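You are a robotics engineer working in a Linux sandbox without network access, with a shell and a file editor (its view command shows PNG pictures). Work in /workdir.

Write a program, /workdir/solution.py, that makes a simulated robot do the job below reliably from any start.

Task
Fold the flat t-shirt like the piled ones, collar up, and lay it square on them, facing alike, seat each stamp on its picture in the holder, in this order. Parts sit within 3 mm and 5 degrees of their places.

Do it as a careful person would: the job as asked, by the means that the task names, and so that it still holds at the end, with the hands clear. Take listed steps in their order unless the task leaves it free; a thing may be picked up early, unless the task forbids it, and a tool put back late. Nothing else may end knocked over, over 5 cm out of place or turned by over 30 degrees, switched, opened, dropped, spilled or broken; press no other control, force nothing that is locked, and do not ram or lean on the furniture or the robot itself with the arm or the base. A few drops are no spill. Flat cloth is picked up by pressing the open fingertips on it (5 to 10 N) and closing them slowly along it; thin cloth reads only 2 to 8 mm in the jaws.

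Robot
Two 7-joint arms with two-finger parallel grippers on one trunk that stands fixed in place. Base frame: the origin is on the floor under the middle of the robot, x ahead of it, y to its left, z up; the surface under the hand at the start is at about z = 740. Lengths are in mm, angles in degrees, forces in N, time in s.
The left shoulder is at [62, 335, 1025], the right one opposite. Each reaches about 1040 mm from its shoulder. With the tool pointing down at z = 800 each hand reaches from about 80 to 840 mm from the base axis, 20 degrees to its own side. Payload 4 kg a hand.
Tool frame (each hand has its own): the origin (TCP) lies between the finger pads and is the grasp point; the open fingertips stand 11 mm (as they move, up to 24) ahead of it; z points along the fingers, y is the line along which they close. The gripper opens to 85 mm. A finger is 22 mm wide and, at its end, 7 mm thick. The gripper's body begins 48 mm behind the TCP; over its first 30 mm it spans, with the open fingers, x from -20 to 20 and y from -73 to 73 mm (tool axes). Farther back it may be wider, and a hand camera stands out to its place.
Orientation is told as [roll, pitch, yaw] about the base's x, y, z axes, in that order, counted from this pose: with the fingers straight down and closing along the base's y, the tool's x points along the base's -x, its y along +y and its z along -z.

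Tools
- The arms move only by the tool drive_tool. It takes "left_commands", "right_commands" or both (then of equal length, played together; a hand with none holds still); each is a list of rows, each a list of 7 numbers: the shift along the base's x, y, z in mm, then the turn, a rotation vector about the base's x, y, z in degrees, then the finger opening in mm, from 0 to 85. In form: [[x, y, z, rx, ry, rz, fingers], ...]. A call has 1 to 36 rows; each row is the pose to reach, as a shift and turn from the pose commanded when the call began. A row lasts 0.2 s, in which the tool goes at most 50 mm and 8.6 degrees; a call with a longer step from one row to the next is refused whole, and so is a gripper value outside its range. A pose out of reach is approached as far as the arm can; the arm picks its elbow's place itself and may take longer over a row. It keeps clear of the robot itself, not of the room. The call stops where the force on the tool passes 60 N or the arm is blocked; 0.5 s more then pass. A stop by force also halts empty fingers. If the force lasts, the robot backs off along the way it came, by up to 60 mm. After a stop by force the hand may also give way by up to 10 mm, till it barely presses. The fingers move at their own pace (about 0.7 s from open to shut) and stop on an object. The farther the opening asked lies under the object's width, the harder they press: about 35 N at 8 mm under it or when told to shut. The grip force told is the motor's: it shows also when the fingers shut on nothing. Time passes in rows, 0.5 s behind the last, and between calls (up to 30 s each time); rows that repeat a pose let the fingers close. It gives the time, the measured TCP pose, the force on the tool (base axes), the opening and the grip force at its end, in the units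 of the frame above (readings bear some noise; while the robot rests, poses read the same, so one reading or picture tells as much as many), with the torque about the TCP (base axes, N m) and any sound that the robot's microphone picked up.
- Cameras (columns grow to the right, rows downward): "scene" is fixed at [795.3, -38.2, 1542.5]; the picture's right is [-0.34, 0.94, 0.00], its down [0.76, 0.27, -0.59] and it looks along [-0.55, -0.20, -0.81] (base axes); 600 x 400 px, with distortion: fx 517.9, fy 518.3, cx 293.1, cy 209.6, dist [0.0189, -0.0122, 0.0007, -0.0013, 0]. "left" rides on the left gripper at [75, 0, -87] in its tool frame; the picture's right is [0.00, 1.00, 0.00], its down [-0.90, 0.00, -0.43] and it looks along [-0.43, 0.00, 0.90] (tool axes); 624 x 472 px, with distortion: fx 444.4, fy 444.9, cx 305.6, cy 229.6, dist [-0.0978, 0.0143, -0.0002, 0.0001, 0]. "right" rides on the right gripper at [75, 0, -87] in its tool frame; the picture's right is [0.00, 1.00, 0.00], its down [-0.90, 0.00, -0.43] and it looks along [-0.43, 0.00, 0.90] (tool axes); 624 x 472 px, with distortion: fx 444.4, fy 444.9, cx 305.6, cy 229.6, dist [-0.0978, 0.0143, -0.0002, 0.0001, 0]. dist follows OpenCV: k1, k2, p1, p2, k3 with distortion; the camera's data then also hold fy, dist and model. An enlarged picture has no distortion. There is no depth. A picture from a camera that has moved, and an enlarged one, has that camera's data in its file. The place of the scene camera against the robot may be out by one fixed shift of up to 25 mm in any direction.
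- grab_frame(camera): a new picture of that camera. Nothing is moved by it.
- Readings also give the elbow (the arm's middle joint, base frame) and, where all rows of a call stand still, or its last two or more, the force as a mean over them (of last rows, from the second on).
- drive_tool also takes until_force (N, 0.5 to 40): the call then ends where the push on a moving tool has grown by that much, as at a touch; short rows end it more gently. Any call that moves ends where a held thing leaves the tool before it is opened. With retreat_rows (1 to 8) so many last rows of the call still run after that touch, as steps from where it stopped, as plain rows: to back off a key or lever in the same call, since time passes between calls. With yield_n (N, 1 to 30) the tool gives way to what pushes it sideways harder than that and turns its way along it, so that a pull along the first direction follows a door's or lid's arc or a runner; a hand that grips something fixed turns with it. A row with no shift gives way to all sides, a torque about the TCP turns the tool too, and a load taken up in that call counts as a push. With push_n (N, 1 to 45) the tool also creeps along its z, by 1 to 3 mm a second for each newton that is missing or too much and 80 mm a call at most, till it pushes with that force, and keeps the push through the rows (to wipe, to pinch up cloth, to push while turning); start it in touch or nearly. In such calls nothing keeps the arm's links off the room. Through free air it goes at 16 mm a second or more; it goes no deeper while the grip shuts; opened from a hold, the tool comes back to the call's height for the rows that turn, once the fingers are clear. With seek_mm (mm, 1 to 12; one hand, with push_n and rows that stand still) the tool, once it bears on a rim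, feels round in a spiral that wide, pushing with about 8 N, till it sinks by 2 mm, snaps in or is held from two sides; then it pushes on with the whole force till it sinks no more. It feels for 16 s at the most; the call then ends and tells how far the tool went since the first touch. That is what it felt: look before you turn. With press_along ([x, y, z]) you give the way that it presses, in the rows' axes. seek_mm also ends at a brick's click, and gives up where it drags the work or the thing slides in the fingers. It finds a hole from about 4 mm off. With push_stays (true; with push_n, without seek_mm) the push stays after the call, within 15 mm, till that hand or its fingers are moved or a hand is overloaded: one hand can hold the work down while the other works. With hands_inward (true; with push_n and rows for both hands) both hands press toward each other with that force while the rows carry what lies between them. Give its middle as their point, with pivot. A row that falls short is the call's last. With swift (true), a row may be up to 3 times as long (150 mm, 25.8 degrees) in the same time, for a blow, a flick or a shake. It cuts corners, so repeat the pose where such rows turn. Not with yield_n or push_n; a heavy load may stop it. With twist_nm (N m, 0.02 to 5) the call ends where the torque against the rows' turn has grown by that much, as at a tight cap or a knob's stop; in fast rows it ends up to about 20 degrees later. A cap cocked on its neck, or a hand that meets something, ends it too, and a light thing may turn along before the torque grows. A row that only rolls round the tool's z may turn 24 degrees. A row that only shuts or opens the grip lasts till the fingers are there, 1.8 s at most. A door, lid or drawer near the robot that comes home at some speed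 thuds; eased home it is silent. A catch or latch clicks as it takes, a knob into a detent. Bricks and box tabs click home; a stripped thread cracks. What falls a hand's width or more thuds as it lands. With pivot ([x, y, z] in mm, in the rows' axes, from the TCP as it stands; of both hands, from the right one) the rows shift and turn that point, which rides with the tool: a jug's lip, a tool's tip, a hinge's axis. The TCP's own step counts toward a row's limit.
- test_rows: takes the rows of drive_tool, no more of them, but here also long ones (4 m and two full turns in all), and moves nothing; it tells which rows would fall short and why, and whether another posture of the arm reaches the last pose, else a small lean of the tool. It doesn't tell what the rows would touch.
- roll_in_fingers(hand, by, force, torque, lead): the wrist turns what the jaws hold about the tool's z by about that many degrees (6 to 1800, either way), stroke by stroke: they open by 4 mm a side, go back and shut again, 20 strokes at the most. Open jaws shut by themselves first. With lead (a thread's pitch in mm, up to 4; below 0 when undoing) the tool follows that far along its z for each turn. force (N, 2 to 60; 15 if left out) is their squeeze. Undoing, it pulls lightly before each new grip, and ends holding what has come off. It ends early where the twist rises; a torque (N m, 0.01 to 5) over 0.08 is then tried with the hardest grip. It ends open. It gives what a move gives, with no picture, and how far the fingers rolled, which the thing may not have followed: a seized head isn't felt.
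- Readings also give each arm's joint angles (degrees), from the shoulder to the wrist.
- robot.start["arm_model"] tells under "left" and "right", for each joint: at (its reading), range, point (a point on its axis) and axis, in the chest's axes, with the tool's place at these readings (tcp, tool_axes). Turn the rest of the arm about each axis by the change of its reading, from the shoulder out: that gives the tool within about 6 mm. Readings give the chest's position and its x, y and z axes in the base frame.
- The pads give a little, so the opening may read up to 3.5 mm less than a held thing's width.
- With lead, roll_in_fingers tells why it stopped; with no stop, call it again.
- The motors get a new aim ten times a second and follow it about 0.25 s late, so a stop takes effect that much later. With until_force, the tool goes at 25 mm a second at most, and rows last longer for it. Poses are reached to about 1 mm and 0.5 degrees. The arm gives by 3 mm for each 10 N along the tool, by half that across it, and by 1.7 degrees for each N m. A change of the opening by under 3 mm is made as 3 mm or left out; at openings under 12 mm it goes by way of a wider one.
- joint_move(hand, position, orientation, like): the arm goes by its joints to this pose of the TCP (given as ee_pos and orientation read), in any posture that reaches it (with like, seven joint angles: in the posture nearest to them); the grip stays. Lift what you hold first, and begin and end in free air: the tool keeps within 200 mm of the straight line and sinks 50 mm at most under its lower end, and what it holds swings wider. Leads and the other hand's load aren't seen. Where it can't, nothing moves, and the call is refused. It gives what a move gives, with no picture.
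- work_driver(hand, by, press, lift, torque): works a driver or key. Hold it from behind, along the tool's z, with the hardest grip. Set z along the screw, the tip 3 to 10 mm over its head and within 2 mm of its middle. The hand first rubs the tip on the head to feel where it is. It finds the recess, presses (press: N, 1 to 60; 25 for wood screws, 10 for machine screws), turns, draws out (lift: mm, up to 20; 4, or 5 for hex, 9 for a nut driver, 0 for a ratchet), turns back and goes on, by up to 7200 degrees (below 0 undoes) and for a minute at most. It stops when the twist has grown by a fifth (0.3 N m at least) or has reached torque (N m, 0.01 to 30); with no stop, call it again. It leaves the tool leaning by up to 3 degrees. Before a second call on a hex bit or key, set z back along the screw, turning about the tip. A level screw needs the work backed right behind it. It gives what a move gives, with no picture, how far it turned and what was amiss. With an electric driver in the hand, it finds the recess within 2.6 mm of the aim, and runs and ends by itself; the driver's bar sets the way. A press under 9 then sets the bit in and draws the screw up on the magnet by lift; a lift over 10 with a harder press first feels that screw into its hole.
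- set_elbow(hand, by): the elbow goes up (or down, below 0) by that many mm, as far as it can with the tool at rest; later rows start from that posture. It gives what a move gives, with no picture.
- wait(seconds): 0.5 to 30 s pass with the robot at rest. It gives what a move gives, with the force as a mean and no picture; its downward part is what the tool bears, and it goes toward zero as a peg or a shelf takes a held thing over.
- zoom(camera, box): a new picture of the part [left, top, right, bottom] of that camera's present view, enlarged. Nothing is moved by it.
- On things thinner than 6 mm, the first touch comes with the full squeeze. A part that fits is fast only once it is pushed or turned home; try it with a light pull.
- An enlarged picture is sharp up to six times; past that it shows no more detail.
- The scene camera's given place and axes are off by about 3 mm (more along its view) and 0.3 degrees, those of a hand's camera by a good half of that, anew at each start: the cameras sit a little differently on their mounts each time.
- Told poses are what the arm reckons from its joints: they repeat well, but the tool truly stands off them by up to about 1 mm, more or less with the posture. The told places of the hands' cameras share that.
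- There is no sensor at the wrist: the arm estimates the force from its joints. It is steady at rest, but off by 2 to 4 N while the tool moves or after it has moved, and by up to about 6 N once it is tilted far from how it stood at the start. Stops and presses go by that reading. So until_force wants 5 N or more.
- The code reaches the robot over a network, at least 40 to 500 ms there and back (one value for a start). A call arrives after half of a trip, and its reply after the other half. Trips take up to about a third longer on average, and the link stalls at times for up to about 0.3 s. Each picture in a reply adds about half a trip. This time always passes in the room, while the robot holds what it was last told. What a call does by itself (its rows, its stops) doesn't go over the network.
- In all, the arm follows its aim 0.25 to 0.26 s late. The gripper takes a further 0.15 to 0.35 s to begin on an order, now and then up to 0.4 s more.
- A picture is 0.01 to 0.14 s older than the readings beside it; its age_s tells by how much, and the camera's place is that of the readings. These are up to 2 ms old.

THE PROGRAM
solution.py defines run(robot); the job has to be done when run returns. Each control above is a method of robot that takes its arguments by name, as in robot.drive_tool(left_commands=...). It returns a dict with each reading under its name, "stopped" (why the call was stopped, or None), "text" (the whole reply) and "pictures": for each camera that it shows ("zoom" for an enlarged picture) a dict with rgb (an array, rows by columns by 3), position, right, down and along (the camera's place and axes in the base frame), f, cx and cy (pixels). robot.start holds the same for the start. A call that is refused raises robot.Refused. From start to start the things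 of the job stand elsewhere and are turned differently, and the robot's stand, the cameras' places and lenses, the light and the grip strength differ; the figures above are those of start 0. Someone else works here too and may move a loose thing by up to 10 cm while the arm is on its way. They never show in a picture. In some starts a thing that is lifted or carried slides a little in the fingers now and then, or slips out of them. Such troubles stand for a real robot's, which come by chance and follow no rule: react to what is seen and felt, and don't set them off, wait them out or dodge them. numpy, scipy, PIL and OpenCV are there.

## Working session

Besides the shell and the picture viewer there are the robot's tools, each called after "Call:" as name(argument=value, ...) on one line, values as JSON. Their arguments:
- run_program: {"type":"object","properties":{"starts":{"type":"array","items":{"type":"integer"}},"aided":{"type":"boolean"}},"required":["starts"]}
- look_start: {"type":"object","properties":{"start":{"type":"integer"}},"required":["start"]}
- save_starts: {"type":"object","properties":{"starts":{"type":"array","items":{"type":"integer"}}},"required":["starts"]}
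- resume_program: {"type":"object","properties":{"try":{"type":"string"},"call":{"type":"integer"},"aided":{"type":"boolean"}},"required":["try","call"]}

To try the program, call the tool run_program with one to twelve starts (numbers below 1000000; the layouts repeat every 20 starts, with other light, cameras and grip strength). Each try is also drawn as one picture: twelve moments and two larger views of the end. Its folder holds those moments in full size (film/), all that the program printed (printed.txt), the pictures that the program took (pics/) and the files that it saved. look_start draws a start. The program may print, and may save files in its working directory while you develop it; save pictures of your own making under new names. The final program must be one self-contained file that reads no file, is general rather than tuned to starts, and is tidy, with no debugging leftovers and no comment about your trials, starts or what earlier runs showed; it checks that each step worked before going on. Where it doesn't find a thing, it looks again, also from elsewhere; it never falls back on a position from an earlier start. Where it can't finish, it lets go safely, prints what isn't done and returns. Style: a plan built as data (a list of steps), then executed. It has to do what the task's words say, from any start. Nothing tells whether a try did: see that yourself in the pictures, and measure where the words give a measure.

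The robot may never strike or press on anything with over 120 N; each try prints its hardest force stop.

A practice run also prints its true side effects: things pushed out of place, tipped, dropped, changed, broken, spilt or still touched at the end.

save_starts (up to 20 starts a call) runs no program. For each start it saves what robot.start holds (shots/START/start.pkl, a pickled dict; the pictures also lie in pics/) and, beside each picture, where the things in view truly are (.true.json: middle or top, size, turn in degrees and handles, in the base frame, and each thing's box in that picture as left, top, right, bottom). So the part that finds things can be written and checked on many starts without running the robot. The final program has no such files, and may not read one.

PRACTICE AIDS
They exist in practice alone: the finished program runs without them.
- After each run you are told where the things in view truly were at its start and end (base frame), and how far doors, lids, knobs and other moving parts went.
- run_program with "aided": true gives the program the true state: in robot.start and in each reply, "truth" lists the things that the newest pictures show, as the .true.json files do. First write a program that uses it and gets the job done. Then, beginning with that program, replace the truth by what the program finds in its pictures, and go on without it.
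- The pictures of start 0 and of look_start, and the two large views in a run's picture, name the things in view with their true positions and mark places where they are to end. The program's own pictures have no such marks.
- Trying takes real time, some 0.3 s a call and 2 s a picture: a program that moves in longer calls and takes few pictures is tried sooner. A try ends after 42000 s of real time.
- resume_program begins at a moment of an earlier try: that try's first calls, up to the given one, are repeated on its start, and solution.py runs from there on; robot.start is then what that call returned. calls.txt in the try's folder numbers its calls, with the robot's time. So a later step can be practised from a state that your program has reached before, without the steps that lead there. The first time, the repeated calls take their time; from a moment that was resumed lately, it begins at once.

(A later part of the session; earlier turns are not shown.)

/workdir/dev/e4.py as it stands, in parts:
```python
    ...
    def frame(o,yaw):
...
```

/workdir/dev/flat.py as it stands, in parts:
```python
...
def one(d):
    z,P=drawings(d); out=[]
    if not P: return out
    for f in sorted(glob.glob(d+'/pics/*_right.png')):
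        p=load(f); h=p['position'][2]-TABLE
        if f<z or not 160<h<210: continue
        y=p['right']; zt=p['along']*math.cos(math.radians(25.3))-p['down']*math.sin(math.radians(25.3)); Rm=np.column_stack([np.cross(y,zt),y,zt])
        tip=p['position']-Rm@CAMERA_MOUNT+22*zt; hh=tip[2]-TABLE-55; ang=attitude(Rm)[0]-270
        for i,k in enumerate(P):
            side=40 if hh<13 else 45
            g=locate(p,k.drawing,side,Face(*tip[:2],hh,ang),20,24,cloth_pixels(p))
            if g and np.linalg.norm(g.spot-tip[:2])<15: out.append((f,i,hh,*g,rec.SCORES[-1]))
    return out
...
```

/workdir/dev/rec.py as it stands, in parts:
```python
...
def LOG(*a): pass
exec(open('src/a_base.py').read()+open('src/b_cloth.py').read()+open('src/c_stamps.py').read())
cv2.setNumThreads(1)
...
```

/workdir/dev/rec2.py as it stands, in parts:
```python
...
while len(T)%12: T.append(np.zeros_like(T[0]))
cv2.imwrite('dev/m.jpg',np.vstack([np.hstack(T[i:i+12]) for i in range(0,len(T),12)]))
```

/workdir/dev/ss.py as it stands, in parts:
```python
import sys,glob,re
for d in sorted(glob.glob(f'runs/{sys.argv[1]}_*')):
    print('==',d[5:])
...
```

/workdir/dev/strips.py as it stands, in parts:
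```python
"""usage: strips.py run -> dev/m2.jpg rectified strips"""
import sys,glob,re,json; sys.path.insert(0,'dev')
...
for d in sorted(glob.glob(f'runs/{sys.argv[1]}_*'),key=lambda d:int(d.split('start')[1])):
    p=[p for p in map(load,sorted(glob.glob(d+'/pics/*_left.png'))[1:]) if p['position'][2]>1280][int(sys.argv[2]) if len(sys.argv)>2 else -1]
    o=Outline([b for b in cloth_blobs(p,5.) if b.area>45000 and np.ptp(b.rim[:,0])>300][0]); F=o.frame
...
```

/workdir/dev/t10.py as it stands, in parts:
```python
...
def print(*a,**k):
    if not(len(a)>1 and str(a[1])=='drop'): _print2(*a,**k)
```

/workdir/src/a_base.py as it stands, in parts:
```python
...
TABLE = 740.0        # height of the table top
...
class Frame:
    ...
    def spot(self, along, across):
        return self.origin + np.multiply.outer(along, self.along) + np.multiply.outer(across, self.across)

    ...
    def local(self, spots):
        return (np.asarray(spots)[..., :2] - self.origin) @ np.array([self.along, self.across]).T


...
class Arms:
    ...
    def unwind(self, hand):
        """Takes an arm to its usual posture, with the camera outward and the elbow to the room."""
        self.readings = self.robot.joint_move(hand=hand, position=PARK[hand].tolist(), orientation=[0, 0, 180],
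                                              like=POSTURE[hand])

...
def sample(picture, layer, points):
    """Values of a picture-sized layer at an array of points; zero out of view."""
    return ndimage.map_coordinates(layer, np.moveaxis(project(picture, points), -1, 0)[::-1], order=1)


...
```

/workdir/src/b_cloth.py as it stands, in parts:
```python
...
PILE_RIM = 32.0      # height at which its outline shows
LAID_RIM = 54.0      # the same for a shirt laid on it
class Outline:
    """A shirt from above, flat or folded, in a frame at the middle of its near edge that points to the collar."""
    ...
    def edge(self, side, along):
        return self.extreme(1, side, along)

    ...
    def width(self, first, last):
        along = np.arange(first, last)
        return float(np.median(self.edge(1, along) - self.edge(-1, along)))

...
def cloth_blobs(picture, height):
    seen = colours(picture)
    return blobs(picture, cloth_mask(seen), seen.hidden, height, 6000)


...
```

Call:
run_program(starts=[200,201,202,203,204,205,206,207,208,209,210,211])

```text
start 200: the program ran to its end; ended at 379 s after 217 calls; force stops 0; side effects: none; picture: runs/029_start200/film.png
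truly, at the start (base frame, mm): stamped yellow t-shirt middle [465.0, 134.0, 742.0], its own corners (two of the hem, then the upper outer ends) [[227.0, 291.0, 742.0], [240.0, -41.0, 742.0], [590.0, -113.0, 743.0], [570.0, 391.0, 743.0]], the middle of its top edge [668.0, 142.0, 742.0], 100% lying open; wooden coffee stamp middle [284.0, -156.0, 749.0], turned -69.0 degrees; wooden cup stamp middle [356.0, -164.0, 749.0], turned -75.0 degrees; wooden steam stamp middle [457.0, -136.0, 749.0], turned -107.0 degrees; blue stamp holder middle [560.0, -350.0, 747.0], turned -90.0 degrees; folded yellow t-shirt middle [352.0, -352.0, 771.0], turned -93.0 degrees; folded yellow t-shirt middle [362.0, -353.0, 750.0], turned -96.0 degrees; brown ink cube middle [670.0, -400.0, 749.0], turned -90.0 degrees
truly, at the end (base frame, mm): stamped yellow t-shirt middle [345.0, -347.0, 797.0], its own corners (two of the hem, then the upper outer ends) [[457.0, -305.0, 785.0], [433.0, -375.0, 797.0], [388.0, -302.0, 801.0], [373.0, -383.0, 791.0]], the middle of its top edge [457.0, -342.0, 783.0], 25% lying open; wooden coffee stamp middle [559.0, -350.0, 757.0], turned -90.0 degrees; wooden cup stamp middle [559.0, -413.0, 757.0], turned -90.0 degrees; wooden steam stamp middle [560.0, -288.0, 757.0], turned -90.0 degrees; folded yellow t-shirt middle [352.0, -352.0, 771.0], turned -94.0 degrees; folded yellow t-shirt middle [362.0, -353.0, 750.0], turned -96.0 degrees; blue stamp holder middle [559.0, -350.0, 747.0], turned -90.0 degrees; brown ink cube middle [670.0, -400.0, 749.0], turned -90.0 degrees
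done: find the pile and the shirt
done: fold the shirt's left side under
done: fold the shirt's right side under
done: fold the shirt in half onto the pile
laid shirt: edges within 10 mm and size within 12 mm of the pile's, collar 7 mm off its middle
done: check the shirt on the pile
done: take the left hand aside
done: read the pictures in the holder
done: find the stamps
trying again: a move ended early: stopped in row 7 (right hand): the held thing left the tool; the commanded pose is now the measured one
trying again: a move ended early: stopped in row 17 (right hand): the held thing left the tool; the commanded pose is now the measured one
done: seat the stamp of the right pocket
trying again: a move ended early: stopped in row 9 (right hand): the held thing left the tool; the commanded pose is now the measured one
trying again: a move ended early: stopped in row 17 (right hand): the held thing left the tool; the commanded pose is now the measured one
done: seat the stamp of the middle pocket
done: seat the stamp of the left pocket
done: check the stamps in the holder
done: take the hands clear

start 201: the program ran to its end; ended at 323 s after 158 calls; force stops 0; side effects: none; picture: runs/029_start201/film.png
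truly, at the start (base frame, mm): stamped yellow t-shirt middle [474.0, 112.0, 742.0], its own corners (two of the hem, then the upper outer ends) [[244.0, 281.0, 742.0], [241.0, -52.0, 742.0], [587.0, -141.0, 743.0], [591.0, 363.0, 743.0]], the middle of its top edge [677.0, 110.0, 742.0], 100% lying open; wooden coffee stamp middle [253.0, -170.0, 749.0], turned -78.0 degrees; wooden cup stamp middle [351.0, -132.0, 749.0], turned -97.0 degrees; wooden steam stamp middle [457.0, -132.0, 749.0], turned -97.0 degrees; folded yellow t-shirt middle [344.0, -342.0, 771.0], turned -89.0 degrees; blue stamp holder middle [560.0, -350.0, 747.0], turned -90.0 degrees; folded yellow t-shirt middle [354.0, -338.0, 750.0], turned -92.0 degrees; brown ink cube middle [670.0, -400.0, 749.0], turned -90.0 degrees
truly, at the end (base frame, mm): stamped yellow t-shirt middle [333.0, -344.0, 795.0], its own corners (two of the hem, then the upper outer ends) [[441.0, -307.0, 790.0], [432.0, -363.0, 793.0], [375.0, -294.0, 795.0], [367.0, -380.0, 792.0]], the middle of its top edge [444.0, -346.0, 790.0], 27% lying open; wooden coffee stamp middle [561.0, -350.0, 757.0], turned -90.0 degrees; wooden cup stamp middle [561.0, -412.0, 757.0], turned -90.0 degrees; wooden steam stamp middle [561.0, -287.0, 757.0], turned -91.0 degrees; folded yellow t-shirt middle [344.0, -342.0, 771.0], turned -89.0 degrees; folded yellow t-shirt middle [354.0, -338.0, 750.0], turned -92.0 degrees; blue stamp holder middle [560.0, -350.0, 747.0], turned -90.0 degrees; brown ink cube middle [670.0, -400.0, 749.0], turned -90.0 degrees
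done: find the pile and the shirt
done: fold the shirt's left side under
done: fold the shirt's right side under
done: fold the shirt in half onto the pile
laid shirt: edges within 12 mm and size within 12 mm of the pile's, collar 0 mm off its middle
done: check the shirt on the pile
done: take the left hand aside
done: read the pictures in the holder
done: find the stamps
done: seat the stamp of the right pocket
trying again: a move ended early: stopped in row 6 (right hand): the held thing left the tool; the commanded pose is now the measured one
done: seat the stamp of the middle pocket
done: seat the stamp of the left pocket
done: check the stamps in the holder
done: take the hands clear

start 202: the program ran to its end; ended at 265 s after 145 calls; force stops 0; side effects: none; picture: runs/029_start202/film.png
truly, at the start (base frame, mm): stamped yellow t-shirt middle [481.0, 70.0, 742.0], its own corners (two of the hem, then the upper outer ends) [[250.0, 237.0, 742.0], [250.0, -96.0, 742.0], [596.0, -182.0, 743.0], [596.0, 322.0, 743.0]], the middle of its top edge [684.0, 70.0, 742.0], 100% lying open; wooden coffee stamp middle [276.0, -163.0, 749.0], turned -91.0 degrees; wooden cup stamp middle [361.0, -183.0, 749.0], turned -90.0 degrees; wooden steam stamp middle [466.0, -166.0, 749.0], turned -100.0 degrees; folded yellow t-shirt middle [359.0, -340.0, 771.0], turned -97.0 degrees; folded yellow t-shirt middle [369.0, -344.0, 750.0], turned -100.0 degrees; blue stamp holder middle [560.0, -350.0, 747.0], turned -90.0 degrees; brown ink cube middle [670.0, -400.0, 749.0], turned -90.0 degrees
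truly, at the end (base frame, mm): stamped yellow t-shirt middle [354.0, -341.0, 797.0], its own corners (two of the hem, then the upper outer ends) [[453.0, -333.0, 786.0], [449.0, -379.0, 786.0], [384.0, -296.0, 803.0], [392.0, -387.0, 797.0]], the middle of its top edge [467.0, -349.0, 783.0], 26% lying open; wooden coffee stamp middle [561.0, -350.0, 757.0], turned -90.0 degrees; wooden cup stamp middle [561.0, -413.0, 757.0], turned -90.0 degrees; wooden steam stamp middle [561.0, -288.0, 757.0], turned -91.0 degrees; folded yellow t-shirt middle [359.0, -340.0, 771.0], turned -97.0 degrees; folded yellow t-shirt middle [369.0, -344.0, 750.0], turned -100.0 degrees; blue stamp holder middle [560.0, -350.0, 747.0], turned -90.0 degrees; brown ink cube middle [670.0, -400.0, 749.0], turned -90.0 degrees
done: find the pile and the shirt
done: fold the shirt's left side under
done: fold the shirt's right side under
done: fold the shirt in half onto the pile
laid shirt: edges within 9 mm and size within 12 mm of the pile's, collar 6 mm off its middle
done: check the shirt on the pile
done: take the left hand aside
done: read the pictures in the holder
done: find the stamps
done: seat the stamp of the right pocket
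done: seat the stamp of the middle pocket
done: seat the stamp of the left pocket
done: check the stamps in the holder
done: take the hands clear

start 203: the program ran to its end; ended at 314 s after 189 calls; force stops 0; side effects: none; picture: runs/029_start203/film.png
truly, at the start (base frame, mm): stamped yellow t-shirt middle [618.0, 115.0, 742.0], its own corners (two of the hem, then the upper outer ends) [[382.0, 276.0, 742.0], [391.0, -57.0, 742.0], [739.0, -134.0, 742.0], [726.0, 370.0, 743.0]], the middle of its top edge [821.0, 120.0, 742.0], 100% lying open; wooden coffee stamp middle [372.0, -184.0, 749.0], turned -123.0 degrees; wooden cup stamp middle [460.0, -173.0, 749.0], turned -107.0 degrees; wooden steam stamp middle [550.0, -175.0, 749.0], turned -62.0 degrees; folded yellow t-shirt middle [465.0, -355.0, 771.0], turned -89.0 degrees; folded yellow t-shirt middle [475.0, -351.0, 750.0], turned -91.0 degrees; blue stamp holder middle [660.0, -350.0, 747.0], turned -90.0 degrees; brown ink cube middle [770.0, -400.0, 749.0], turned -90.0 degrees
truly, at the end (base frame, mm): stamped yellow t-shirt middle [456.0, -348.0, 794.0], its own corners (two of the hem, then the upper outer ends) [[556.0, -281.0, 786.0], [570.0, -402.0, 791.0], [494.0, -294.0, 796.0], [496.0, -373.0, 787.0]], the middle of its top edge [566.0, -344.0, 787.0], 28% lying open; wooden coffee stamp middle [660.0, -350.0, 757.0], turned -90.0 degrees; wooden cup stamp middle [659.0, -412.0, 757.0], turned -90.0 degrees; wooden steam stamp middle [660.0, -289.0, 757.0], turned -90.0 degrees; folded yellow t-shirt middle [465.0, -355.0, 771.0], turned -89.0 degrees; folded yellow t-shirt middle [475.0, -351.0, 750.0], turned -91.0 degrees; blue stamp holder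 middle [660.0, -350.0, 747.0], turned -90.0 degrees
done: find the pile and the shirt
done: fold the shirt's left side under
done: fold the shirt's right side under
done: fold the shirt in half onto the pile
laid shirt: edges within 23 mm and size within 27 mm of the pile's, collar 10 mm off its middle
not done: the shirt is not quite square on the pile
done: check the shirt on the pile
done: take the left hand aside
done: read the pictures in the holder
done: find the stamps
trying again: a move ended early: stopped in row 14 (right hand): the held thing left the tool; the commanded pose is now the measured one
done: seat the stamp of the right pocket
trying again: a move ended early: stopped in row 16 (right hand): the held thing left the tool; the commanded pose is now the measured one
trying again: a move ended early: stopped in row 11 (right hand): the held thing left the tool; the commanded pose is now the measured one
done: seat the stamp of the middle pocket
done: seat the stamp of the left pocket
done: check the stamps in the holder
done: take the hands clear

start 204: the program ran to its end; ended at 281 s after 151 calls; force stops 0; side effects: none; picture: runs/029_start204/film.png
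truly, at the start (base frame, mm): stamped yellow t-shirt middle [490.0, 140.0, 742.0], its own corners (two of the hem, then the upper outer ends) [[258.0, 306.0, 742.0], [259.0, -27.0, 742.0], [606.0, -112.0, 743.0], [604.0, 393.0, 743.0]], the middle of its top edge [693.0, 141.0, 742.0], 100% lying open; wooden coffee stamp middle [259.0, -128.0, 749.0], turned -92.0 degrees; wooden cup stamp middle [373.0, -185.0, 749.0], turned -91.0 degrees; wooden steam stamp middle [453.0, -160.0, 749.0], turned -83.0 degrees; blue stamp holder middle [560.0, -350.0, 747.0], turned -90.0 degrees; folded yellow t-shirt middle [359.0, -355.0, 771.0], turned -84.0 degrees; folded yellow t-shirt middle [371.0, -347.0, 750.0], turned -87.0 degrees; brown ink cube middle [670.0, -400.0, 749.0], turned -90.0 degrees
truly, at the end (base frame, mm): stamped yellow t-shirt middle [356.0, -359.0, 795.0], its own corners (two of the hem, then the upper outer ends) [[450.0, -337.0, 787.0], [468.0, -395.0, 786.0], [371.0, -300.0, 795.0], [416.0, -364.0, 794.0]], the middle of its top edge [465.0, -344.0, 783.0], 25% lying open; wooden coffee stamp middle [561.0, -351.0, 757.0], turned -90.0 degrees; wooden cup stamp middle [560.0, -412.0, 757.0], turned -90.0 degrees; wooden steam stamp middle [560.0, -288.0, 757.0], turned -90.0 degrees; folded yellow t-shirt middle [359.0, -355.0, 771.0], turned -84.0 degrees; folded yellow t-shirt middle [371.0, -347.0, 750.0], turned -87.0 degrees; blue stamp holder middle [560.0, -350.0, 747.0], turned -90.0 degrees; brown ink cube middle [670.0, -400.0, 749.0], turned -90.0 degrees
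done: find the pile and the shirt
done: fold the shirt's left side under
done: fold the shirt's right side under
done: fold the shirt in half onto the pile
laid shirt: edges within 9 mm and size within 9 mm of the pile's, collar 5 mm off its middle
done: check the shirt on the pile
done: take the left hand aside
done: read the pictures in the holder
done: find the stamps
done: seat the stamp of the right pocket
trying again: the fingers missed the stamp
done: seat the stamp of the middle pocket
done: seat the stamp of the left pocket
done: check the stamps in the holder
done: take the hands clear

start 205: the program ran to its end; ended at 265 s after 145 calls; force stops 0; side effects: none; picture: runs/029_start205/film.png
truly, at the start (base frame, mm): stamped yellow t-shirt middle [481.0, 70.0, 742.0], its own corners (two of the hem, then the upper outer ends) [[250.0, 237.0, 742.0], [250.0, -96.0, 742.0], [596.0, -182.0, 743.0], [596.0, 322.0, 743.0]], the middle of its top edge [684.0, 70.0, 742.0], 100% lying open; wooden coffee stamp middle [275.0, -162.0, 749.0], turned -122.0 degrees; wooden cup stamp middle [366.0, -188.0, 749.0], turned -78.0 degrees; wooden steam stamp middle [437.0, -157.0, 749.0], turned -69.0 degrees; folded yellow t-shirt middle [346.0, -345.0, 771.0], turned -92.0 degrees; folded yellow t-shirt middle [356.0, -344.0, 750.0], turned -95.0 degrees; blue stamp holder middle [560.0, -350.0, 747.0], turned -90.0 degrees; brown ink cube middle [670.0, -400.0, 749.0], turned -90.0 degrees
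truly, at the end (base frame, mm): stamped yellow t-shirt middle [340.0, -341.0, 799.0], its own corners (two of the hem, then the upper outer ends) [[434.0, -316.0, 788.0], [432.0, -368.0, 790.0], [384.0, -286.0, 809.0], [384.0, -378.0, 801.0]], the middle of its top edge [451.0, -341.0, 783.0], 26% lying open; wooden coffee stamp middle [560.0, -351.0, 757.0], turned -90.0 degrees; wooden cup stamp middle [560.0, -413.0, 757.0], turned -90.0 degrees; wooden steam stamp middle [560.0, -289.0, 757.0], turned -90.0 degrees; folded yellow t-shirt middle [346.0, -345.0, 771.0], turned -92.0 degrees; folded yellow t-shirt middle [356.0, -344.0, 750.0], turned -95.0 degrees; blue stamp holder middle [560.0, -350.0, 747.0], turned -90.0 degrees; brown ink cube middle [670.0, -400.0, 749.0], turned -90.0 degrees
done: find the pile and the shirt
done: fold the shirt's left side under
done: fold the shirt's right side under
done: fold the shirt in half onto the pile
laid shirt: edges within 13 mm and size within 18 mm of the pile's, collar 2 mm off its middle
done: check the shirt on the pile
done: take the left hand aside
done: read the pictures in the holder
done: find the stamps
done: seat the stamp of the right pocket
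done: seat the stamp of the middle pocket
done: seat the stamp of the left pocket
done: check the stamps in the holder
done: take the hands clear

start 206: the program ran to its end; ended at 248 s after 136 calls; force stops 0; side effects: none; picture: runs/029_start206/film.png
truly, at the start (base frame, mm): stamped yellow t-shirt middle [591.0, 140.0, 742.0], its own corners (two of the hem, then the upper outer ends) [[370.0, 320.0, 742.0], [350.0, -13.0, 742.0], [691.0, -119.0, 743.0], [720.0, 385.0, 743.0]], the middle of its top edge [794.0, 128.0, 742.0], 100% lying open; wooden coffee stamp middle [366.0, -187.0, 749.0], turned -71.0 degrees; wooden cup stamp middle [435.0, -152.0, 749.0], turned -93.0 degrees; wooden steam stamp middle [546.0, -167.0, 749.0], turned -73.0 degrees; folded yellow t-shirt middle [457.0, -348.0, 771.0], turned -89.0 degrees; folded yellow t-shirt middle [467.0, -344.0, 750.0], turned -92.0 degrees; blue stamp holder middle [660.0, -350.0, 747.0], turned -90.0 degrees; brown ink cube middle [770.0, -400.0, 749.0], turned -90.0 degrees
truly, at the end (base frame, mm): stamped yellow t-shirt middle [455.0, -343.0, 797.0], its own corners (two of the hem, then the upper outer ends) [[551.0, -297.0, 783.0], [566.0, -389.0, 784.0], [510.0, -302.0, 795.0], [492.0, -384.0, 797.0]], the middle of its top edge [566.0, -340.0, 783.0], 26% lying open; wooden coffee stamp middle [660.0, -350.0, 757.0], turned -90.0 degrees; wooden cup stamp middle [660.0, -412.0, 757.0], turned -90.0 degrees; wooden steam stamp middle [660.0, -288.0, 757.0], turned -90.0 degrees; folded yellow t-shirt middle [457.0, -348.0, 771.0], turned -89.0 degrees; folded yellow t-shirt middle [467.0, -344.0, 750.0], turned -92.0 degrees; blue stamp holder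 middle [660.0, -350.0, 747.0], turned -90.0 degrees
done: find the pile and the shirt
done: fold the shirt's left side under
done: fold the shirt's right side under
done: fold the shirt in half onto the pile
laid shirt: edges within 13 mm and size within 17 mm of the pile's, collar 5 mm off its middle
done: check the shirt on the pile
done: take the left hand aside
done: read the pictures in the holder
done: find the stamps
done: seat the stamp of the right pocket
done: seat the stamp of the middle pocket
done: seat the stamp of the left pocket
done: check the stamps in the holder
done: take the hands clear

start 207: the program ran to its end; ended at 329 s after 170 calls; force stops 0; side effects: none; picture: runs/029_start207/film.png
truly, at the start (base frame, mm): stamped yellow t-shirt middle [516.0, 130.0, 742.0], its own corners (two of the hem, then the upper outer ends) [[276.0, 283.0, 742.0], [294.0, -49.0, 742.0], [644.0, -116.0, 743.0], [617.0, 388.0, 743.0]], the middle of its top edge [719.0, 141.0, 742.0], 100% lying open; wooden coffee stamp middle [324.0, -187.0, 749.0], turned -81.0 degrees; wooden cup stamp middle [393.0, -164.0, 749.0], turned -81.0 degrees; wooden steam stamp middle [477.0, -127.0, 749.0], turned -92.0 degrees; blue stamp holder middle [610.0, -350.0, 747.0], turned -90.0 degrees; folded yellow t-shirt middle [390.0, -349.0, 771.0], turned -88.0 degrees; folded yellow t-shirt middle [400.0, -344.0, 750.0], turned -91.0 degrees; brown ink cube middle [720.0, -400.0, 749.0], turned -90.0 degrees
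truly, at the end (base frame, mm): stamped yellow t-shirt middle [382.0, -345.0, 795.0], its own corners (two of the hem, then the upper outer ends) [[479.0, -301.0, 789.0], [482.0, -390.0, 790.0], [427.0, -295.0, 796.0], [422.0, -361.0, 792.0]], the middle of its top edge [498.0, -338.0, 783.0], 28% lying open; wooden coffee stamp middle [610.0, -350.0, 757.0], turned -90.0 degrees; wooden cup stamp middle [610.0, -411.0, 757.0], turned -90.0 degrees; wooden steam stamp middle [610.0, -289.0, 757.0], turned -90.0 degrees; folded yellow t-shirt middle [390.0, -349.0, 771.0], turned -88.0 degrees; folded yellow t-shirt middle [400.0, -344.0, 750.0], turned -91.0 degrees; blue stamp holder middle [610.0, -350.0, 747.0], turned -90.0 degrees; brown ink cube middle [720.0, -400.0, 749.0], turned -90.0 degrees
done: find the pile and the shirt
done: fold the shirt's left side under
done: fold the shirt's right side under
done: fold the shirt in half onto the pile
laid shirt: edges within 16 mm and size within 20 mm of the pile's, collar 3 mm off its middle
done: check the shirt on the pile
done: take the left hand aside
done: read the pictures in the holder
done: find the stamps
done: seat the stamp of the right pocket
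done: seat the stamp of the middle pocket
trying again: a move ended early: stopped in row 11 (right hand): the held thing left the tool; the commanded pose is now the measured one
trying again: the fingers missed the stamp
done: seat the stamp of the left pocket
done: check the stamps in the holder
done: take the hands clear

start 208: the program ran to its end; ended at 246 s after 143 calls; force stops 0; side effects: none; picture: runs/029_start208/film.png
truly, at the start (base frame, mm): stamped yellow t-shirt middle [481.0, 70.0, 742.0], its own corners (two of the hem, then the upper outer ends) [[249.0, 237.0, 742.0], [250.0, -96.0, 742.0], [596.0, -182.0, 743.0], [596.0, 323.0, 743.0]], the middle of its top edge [684.0, 70.0, 742.0], 100% lying open; wooden coffee stamp middle [246.0, -189.0, 749.0], turned -91.0 degrees; wooden cup stamp middle [349.0, -174.0, 749.0], turned -61.0 degrees; wooden steam stamp middle [450.0, -151.0, 749.0], turned -95.0 degrees; folded yellow t-shirt middle [358.0, -347.0, 771.0], turned -94.0 degrees; blue stamp holder middle [560.0, -350.0, 747.0], turned -90.0 degrees; folded yellow t-shirt middle [368.0, -348.0, 750.0], turned -97.0 degrees; brown ink cube middle [670.0, -400.0, 749.0], turned -90.0 degrees
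truly, at the end (base frame, mm): stamped yellow t-shirt middle [358.0, -349.0, 797.0], its own corners (two of the hem, then the upper outer ends) [[464.0, -321.0, 786.0], [454.0, -359.0, 796.0], [389.0, -325.0, 806.0], [402.0, -341.0, 790.0]], the middle of its top edge [468.0, -359.0, 791.0], 25% lying open; wooden coffee stamp middle [561.0, -350.0, 757.0], turned -90.0 degrees; wooden cup stamp middle [562.0, -412.0, 757.0], turned -90.0 degrees; wooden steam stamp middle [560.0, -288.0, 757.0], turned -90.0 degrees; folded yellow t-shirt middle [358.0, -347.0, 771.0], turned -94.0 degrees; folded yellow t-shirt middle [368.0, -348.0, 750.0], turned -97.0 degrees; blue stamp holder middle [561.0, -350.0, 747.0], turned -90.0 degrees; brown ink cube middle [670.0, -400.0, 749.0], turned -90.0 degrees
done: find the pile and the shirt
done: fold the shirt's left side under
done: fold the shirt's right side under
done: fold the shirt in half onto the pile
laid shirt: edges within 9 mm and size within 5 mm of the pile's, collar 4 mm off its middle
done: check the shirt on the pile
done: take the left hand aside
done: read the pictures in the holder
done: find the stamps
done: seat the stamp of the right pocket
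done: seat the stamp of the middle pocket
done: seat the stamp of the left pocket
done: check the stamps in the holder
done: take the hands clear

start 209: the program ran to its end; ended at 251 s after 136 calls; force stops 0; side effects: none; picture: runs/029_start209/film.png
truly, at the start (base frame, mm): stamped yellow t-shirt middle [481.0, 70.0, 742.0], its own corners (two of the hem, then the upper outer ends) [[249.0, 237.0, 742.0], [250.0, -96.0, 742.0], [596.0, -182.0, 743.0], [596.0, 323.0, 743.0]], the middle of its top edge [684.0, 70.0, 742.0], 100% lying open; wooden coffee stamp middle [274.0, -144.0, 749.0], turned -102.0 degrees; wooden cup stamp middle [348.0, -166.0, 749.0], turned -93.0 degrees; wooden steam stamp middle [461.0, -179.0, 749.0], turned -79.0 degrees; folded yellow t-shirt middle [347.0, -353.0, 771.0], turned -87.0 degrees; blue stamp holder middle [560.0, -350.0, 747.0], turned -90.0 degrees; folded yellow t-shirt middle [359.0, -347.0, 750.0], turned -89.0 degrees; brown ink cube middle [670.0, -400.0, 749.0], turned -90.0 degrees
truly, at the end (base frame, mm): stamped yellow t-shirt middle [346.0, -351.0, 797.0], its own corners (two of the hem, then the upper outer ends) [[424.0, -334.0, 784.0], [453.0, -375.0, 786.0], [391.0, -309.0, 812.0], [389.0, -354.0, 788.0]], the middle of its top edge [457.0, -348.0, 783.0], 27% lying open; wooden coffee stamp middle [561.0, -350.0, 757.0], turned -90.0 degrees; wooden cup stamp middle [561.0, -412.0, 757.0], turned -90.0 degrees; wooden steam stamp middle [560.0, -287.0, 757.0], turned -90.0 degrees; folded yellow t-shirt middle [347.0, -353.0, 771.0], turned -87.0 degrees; folded yellow t-shirt middle [359.0, -347.0, 750.0], turned -89.0 degrees; blue stamp holder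 middle [560.0, -350.0, 747.0], turned -90.0 degrees; brown ink cube middle [670.0, -400.0, 749.0], turned -90.0 degrees
done: find the pile and the shirt
done: fold the shirt's left side under
done: fold the shirt's right side under
done: fold the shirt in half onto the pile
laid shirt: edges within 9 mm and size within 11 mm of the pile's, collar 1 mm off its middle
done: check the shirt on the pile
done: take the left hand aside
done: read the pictures in the holder
done: find the stamps
done: seat the stamp of the right pocket
done: seat the stamp of the middle pocket
done: seat the stamp of the left pocket
done: check the stamps in the holder
done: take the hands clear

start 210: the program ran to its end; ended at 294 s after 136 calls; force stops 0; side effects: none; picture: runs/029_start210/film.png
truly, at the start (base frame, mm): stamped yellow t-shirt middle [581.0, 70.0, 742.0], its own corners (two of the hem, then the upper outer ends) [[350.0, 237.0, 742.0], [350.0, -96.0, 742.0], [696.0, -182.0, 743.0], [696.0, 322.0, 743.0]], the middle of its top edge [784.0, 70.0, 742.0], 100% lying open; wooden coffee stamp middle [348.0, -139.0, 749.0], turned -85.0 degrees; wooden cup stamp middle [425.0, -146.0, 749.0], turned -100.0 degrees; wooden steam stamp middle [543.0, -186.0, 749.0], turned -110.0 degrees; folded yellow t-shirt middle [447.0, -357.0, 771.0], turned -91.0 degrees; folded yellow t-shirt middle [457.0, -356.0, 750.0], turned -94.0 degrees; blue stamp holder middle [660.0, -350.0, 747.0], turned -90.0 degrees; brown ink cube middle [770.0, -400.0, 749.0], turned -90.0 degrees
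truly, at the end (base frame, mm): stamped yellow t-shirt middle [442.0, -361.0, 794.0], its own corners (two of the hem, then the upper outer ends) [[540.0, -340.0, 793.0], [556.0, -412.0, 783.0], [492.0, -311.0, 798.0], [492.0, -380.0, 792.0]], the middle of its top edge [552.0, -363.0, 788.0], 27% lying open; wooden coffee stamp middle [661.0, -351.0, 757.0], turned -90.0 degrees; wooden cup stamp middle [661.0, -413.0, 757.0], turned -91.0 degrees; wooden steam stamp middle [661.0, -289.0, 757.0], turned -90.0 degrees; folded yellow t-shirt middle [447.0, -357.0, 771.0], turned -91.0 degrees; folded yellow t-shirt middle [457.0, -356.0, 750.0], turned -94.0 degrees; blue stamp holder middle [660.0, -350.0, 747.0], turned -90.0 degrees
done: find the pile and the shirt
done: fold the shirt's left side under
done: fold the shirt's right side under
done: fold the shirt in half onto the pile
laid shirt: edges within 12 mm and size within 20 mm of the pile's, collar 2 mm off its middle
done: check the shirt on the pile
done: take the left hand aside
done: read the pictures in the holder
done: find the stamps
done: seat the stamp of the right pocket
done: seat the stamp of the middle pocket
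done: seat the stamp of the left pocket
done: check the stamps in the holder
done: take the hands clear

start 211: the program ran to its end; ended at 258 s after 147 calls; force stops 0; side effects: none; picture: runs/029_start211/film.png
truly, at the start (base frame, mm): stamped yellow t-shirt middle [481.0, 20.0, 742.0], its own corners (two of the hem, then the upper outer ends) [[249.0, 187.0, 742.0], [250.0, -146.0, 742.0], [596.0, -232.0, 743.0], [596.0, 273.0, 743.0]], the middle of its top edge [684.0, 20.0, 742.0], 100% lying open; wooden coffee stamp middle [288.0, -182.0, 749.0], turned -112.0 degrees; wooden cup stamp middle [368.0, -222.0, 749.0], turned -92.0 degrees; wooden steam stamp middle [451.0, -185.0, 749.0], turned -74.0 degrees; folded yellow t-shirt middle [355.0, -395.0, 771.0], turned -93.0 degrees; folded yellow t-shirt middle [365.0, -395.0, 750.0], turned -96.0 degrees; blue stamp holder middle [560.0, -400.0, 747.0], turned -90.0 degrees; brown ink cube middle [670.0, -450.0, 749.0], turned -90.0 degrees
truly, at the end (base frame, mm): stamped yellow t-shirt middle [351.0, -387.0, 798.0], its own corners (two of the hem, then the upper outer ends) [[446.0, -325.0, 783.0], [435.0, -404.0, 792.0], [411.0, -346.0, 802.0], [386.0, -414.0, 796.0]], the middle of its top edge [463.0, -387.0, 790.0], 25% lying open; wooden coffee stamp middle [559.0, -400.0, 757.0], turned -90.0 degrees; wooden cup stamp middle [560.0, -462.0, 757.0], turned -90.0 degrees; wooden steam stamp middle [560.0, -338.0, 757.0], turned -90.0 degrees; folded yellow t-shirt middle [355.0, -395.0, 771.0], turned -93.0 degrees; folded yellow t-shirt middle [365.0, -395.0, 750.0], turned -96.0 degrees; blue stamp holder middle [560.0, -400.0, 747.0], turned -90.0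 degrees; brown ink cube middle [670.0, -450.0, 749.0], turned -90.0 degrees
done: find the pile and the shirt
done: fold the shirt's left side under
done: fold the shirt's right side under
done: fold the shirt in half onto the pile
laid shirt: edges within 11 mm and size within 15 mm of the pile's, collar 13 mm off its middle
done: check the shirt on the pile
done: take the left hand aside
done: read the pictures in the holder
done: find the stamps
done: seat the stamp of the right pocket
done: seat the stamp of the middle pocket
done: seat the stamp of the left pocket
done: check the stamps in the holder
done: take the hands clear
```

```bash
cd /workdir; cat > dev/ev2.py <<'E'
"""usage: ev2.py run [cols] -> dev/m.jpg rectified final views with the pile's rectangle (works on clean runs)"""
import sys,glob,re,json; sys.path.insert(0,'dev')
from cam import load
exec(open('src/a_base.py').read()+open('src/b_cloth.py').read())
tiles=[]
def pile(p,h):
    b=[b for b in cloth_blobs(p,h) if b.whole and b.area>25000 and np.ptp(b.rim,axis=0).max()<340]
    return Outline(b[0]) if b else None
for d in sorted(glob.glob(f'runs/{sys.argv[1]}_*'),key=lambda d:int(d.split('start')[1])):
    ps=[p for p in map(load,sorted(glob.glob(d+'/pics/*_right.png'))) if abs(p['position'][2]-1170)<15]
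    if len(ps)<2: continue
    B=pile(ps[-2],PILE_RIM); T=pile(ps[-1],LAID_RIM); F=B.frame; L=B.length; p=ps[-1]
    if T:
        rim=F.local(T.frame.spot(*T.rim.T))
        w=[T.width(a,a+20) for a in (20,70,120,170)]
        print(d[5:],'pile %.0fx%.0f'%(L,np.ptp(B.rim[:,1])),'laid u %.0f..%.0f v %.0f..%.0f'%(rim[:,0].min(),rim[:,0].max(),rim[:,1].min(),rim[:,1].max()),'size %.0fx%.0f'%tuple(np.ptp(rim,axis=0)),'w',np.round(w),'ang %.1f'%(T.frame.angle-F.angle))
    u,v=np.meshgrid(np.arange(270,-40,-.8),np.arange(140,-140,-.8),indexing='ij')
    P=np.concatenate([F.spot(u,v),np.full(u.shape+(1,),TABLE+54)],-1)
    im=np.stack([sample(p,p['rgb'][...,c].astype(np.float32),P) for c in range(3)],-1)
    im=np.clip(im*200/np.percentile(im,95),0,255).astype(np.uint8).copy()
    px=lambda u,v:(int((140-v)/.8),int((270-u)/.8))
    cv2.rectangle(im,px(L/2+114.5,94.5),px(L/2-114.5,-94.5),(255,0,0),1)
    cv2.putText(im,d[5:],(2,14),0,.45,(0,0,255),1)
    tiles.append(im)
n=int(sys.argv[2]) if len(sys.argv)>2 else 4
while len(tiles)%n: tiles.append(np.zeros_like(tiles[0]))
cv2.imwrite('dev/m.jpg',np.vstack([np.hstack(tiles[i:i+n]) for i in range(0,len(tiles),n)])[...,::-1],[1,92])
E
python3 dev/ev2.py 029
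```

```text
029_start200 pile 223x182 laid u -7..229 v -88..101 size 235x189 w [167. 169. 174. 186.] ang 3.6
029_start201 pile 226x183 laid u -13..227 v -100..91 size 240x191 w [174. 178. 187. 189.] ang -0.6
029_start202 pile 226x185 laid u -4..234 v -93..89 size 239x182 w [170. 175. 177. 175.] ang 1.2
029_start203 pile 225x183 laid u -7..226 v -96..114 size 234x210 w [175. 189. 204. 210.] ang 4.4
029_start204 pile 226x183 laid u -1..235 v -95..88 size 236x183 w [163. 172. 175. 180.] ang -1.2
029_start205 pile 226x184 laid u -14..231 v -90..99 size 245x189 w [172. 172. 178. 185.] ang 2.5
029_start206 pile 224x183 laid u -3..234 v -96..104 size 237x200 w [163. 172. 187. 199.] ang 1.5
029_start207 pile 226x184 laid u -4..232 v -96..108 size 235x204 w [184. 180. 202. 200.] ang 3.7
029_start208 pile 224x183 laid u 2..233 v -92..87 size 230x179 w [169. 175. 178. 177.] ang -0.2
029_start209 pile 225x183 laid u -3..234 v -100..95 size 237x194 w [176. 184. 189. 192.] ang 0.2
029_start210 pile 223x183 laid u -0..228 v -104..100 size 228x203 w [170. 182. 188. 203.] ang 1.0
029_start211 pile 226x186 laid u -6..237 v -87..103 size 243x190 w [166. 172. 180. 185.] ang 3.3
```

View /workdir/dev/m.jpg

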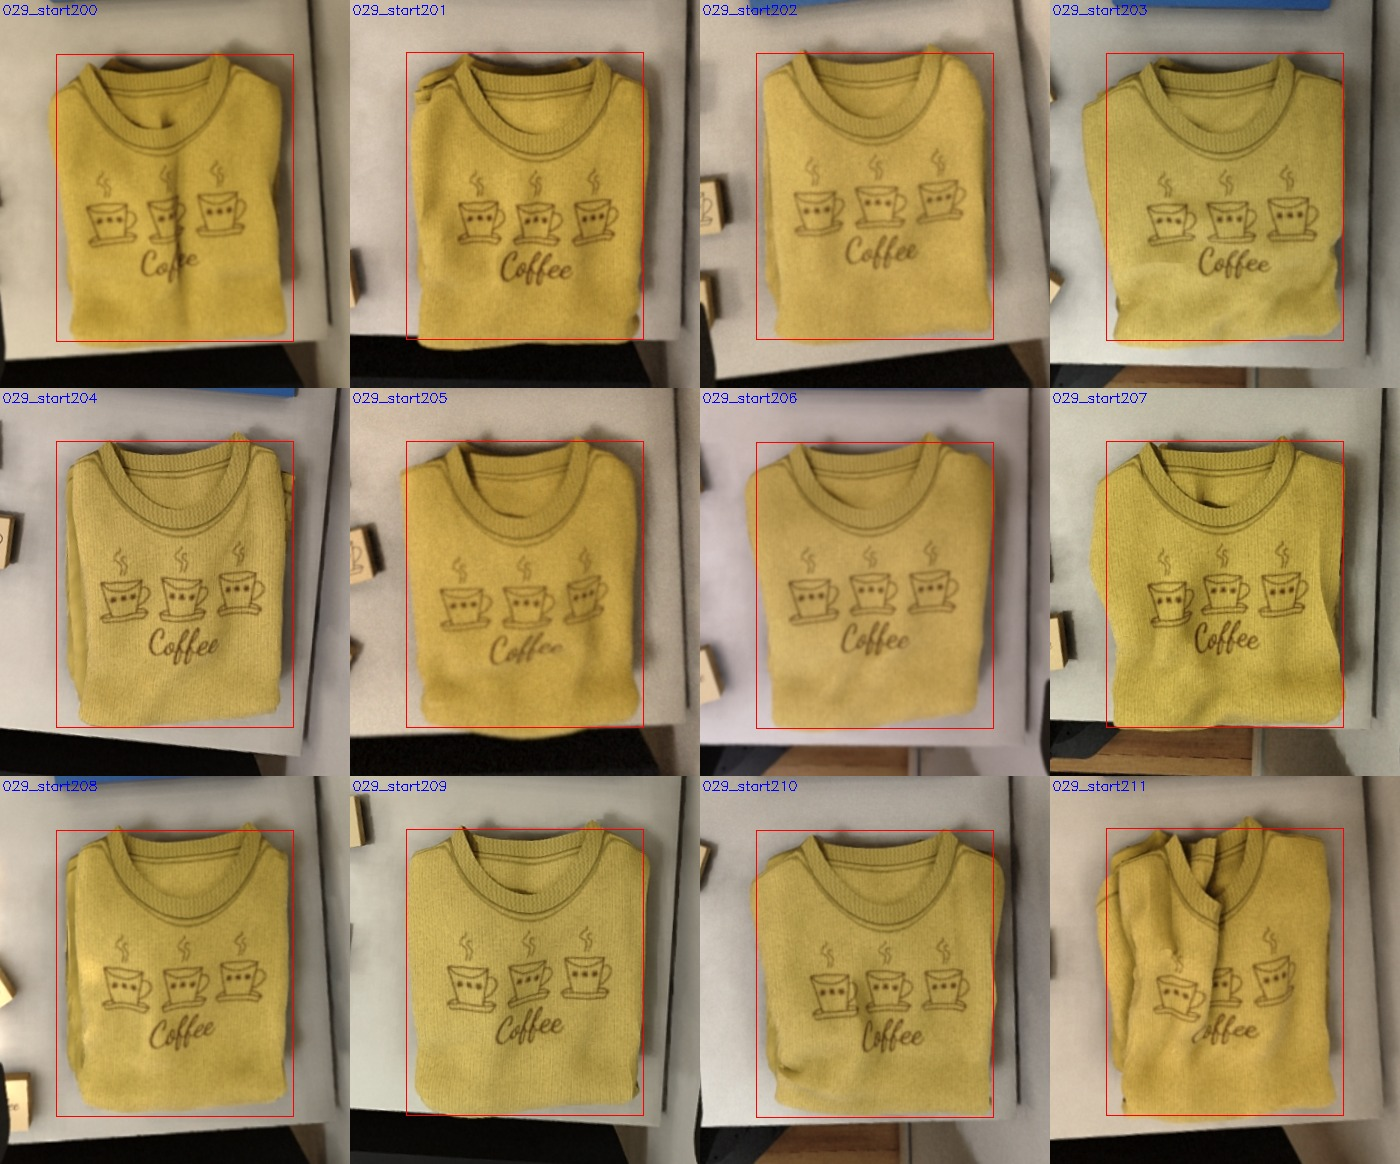

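```bash
cd /workdir; cat > dev/st2.py <<'E'
"""usage: st2.py run -> strips before the middle pinch (dev/m2.jpg) and their edges against the collar's middle"""
import sys,glob,re,json; sys.path.insert(0,'dev')
from cam import load
exec(open('src/a_base.py').read()+open('src/b_cloth.py').read())
tiles=[]
for d in sorted(glob.glob(f'runs/{sys.argv[1]}_*'),key=lambda d:int(d.split('start')[1])):
    ps=[p for p in map(load,sorted(glob.glob(d+'/pics/*_left.png'))) if abs(p['position'][2]-1310)<15]
    p=ps[-1]; b=[b for b in cloth_blobs(p,5.) if b.whole and b.area>45000 and np.ptp(b.rim[:,0])>300]
    if not b: continue
    S=Outline(b[0]); us=np.array([30,120,215,300,350,390])
    print(d[5:],'n',len(ps),'len %.0f'%S.length,'L',np.round(S.edge(1,us)-S.collar),'R',np.round(S.collar-S.edge(-1,us)),'W',np.round(S.edge(1,us)-S.edge(-1,us)))
    u,v=np.meshgrid(np.arange(470,-20,-1.),np.arange(120,-120,-1.),indexing='ij')
    P=np.concatenate([S.frame.spot(u,v),np.full(u.shape+(1,),TABLE+10)],-1)
    im=np.stack([sample(p,p['rgb'][...,c].astype(np.float32),P) for c in range(3)],-1)
    im=np.clip(im*200/np.percentile(im,95),0,255).astype(np.uint8).copy()
    cv2.putText(im,d[5:],(2,14),0,.45,(0,0,255),1); tiles.append(im)
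n=6
while len(tiles)%n: tiles.append(np.zeros_like(tiles[0]))
cv2.imwrite('dev/m2.jpg',np.vstack([np.hstack(tiles[i:i+n]) for i in range(0,len(tiles),n)])[...,::-1],[1,92])
E
python3 dev/st2.py 029
```

```text
029_start200 n 4 len 442 L [76. 75. 75. 75. 76. 74.] R [97. 97. 98. 96. 96. 93.] W [173. 172. 173. 170. 172. 168.]
029_start201 n 3 len 444 L [90. 93. 93. 90. 90. 90.] R [81. 82. 83. 84. 85. 85.] W [172. 174. 176. 174. 176. 175.]
029_start202 n 4 len 440 L [89. 82. 78. 77. 79. 81.] R [97. 93. 88. 84. 83. 82.] W [186. 174. 166. 161. 162. 162.]
029_start203 n 4 len 438 L [84. 85. 86. 86. 88. 85.] R [91. 94. 94. 92. 89. 85.] W [176. 179. 180. 178. 177. 170.]
029_start204 n 4 len 442 L [82. 79. 77. 73. 71. 69.] R [88. 86. 83. 81. 79. 77.] W [170. 165. 160. 154. 150. 146.]
029_start205 n 4 len 444 L [72. 74. 75. 79. 79. 84.] R [93. 96. 96. 92. 89. 87.] W [166. 171. 170. 170. 168. 170.]
029_start206 n 4 len 437 L [90. 87. 82. 81. 81. 83.] R [87. 84. 81. 79. 79. 74.] W [177. 170. 164. 160. 159. 156.]
029_start207 n 3 len 442 L [78. 79. 79. 81. 84. 87.] R [109. 108. 106. 102.  98.  95.] W [187. 187. 185. 183. 182. 181.]
029_start208 n 3 len 439 L [86. 86. 82. 80. 81. 82.] R [90. 87. 85. 83. 83. 77.] W [176. 173. 168. 164. 163. 159.]
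029_start209 n 4 len 443 L [94. 95. 96. 94. 96. 94.] R [87. 86. 87. 87. 88. 85.] W [181. 181. 183. 181. 184. 179.]
029_start210 n 4 len 439 L [95. 92. 92. 86. 86. 84.] R [85. 85. 83. 82. 83. 82.] W [179. 177. 175. 169. 169. 166.]
029_start211 n 4 len 443 L [74. 75. 75. 75. 76. 75.] R [99. 98. 98. 95. 96. 95.] W [173. 173. 172. 170. 172. 170.]
```

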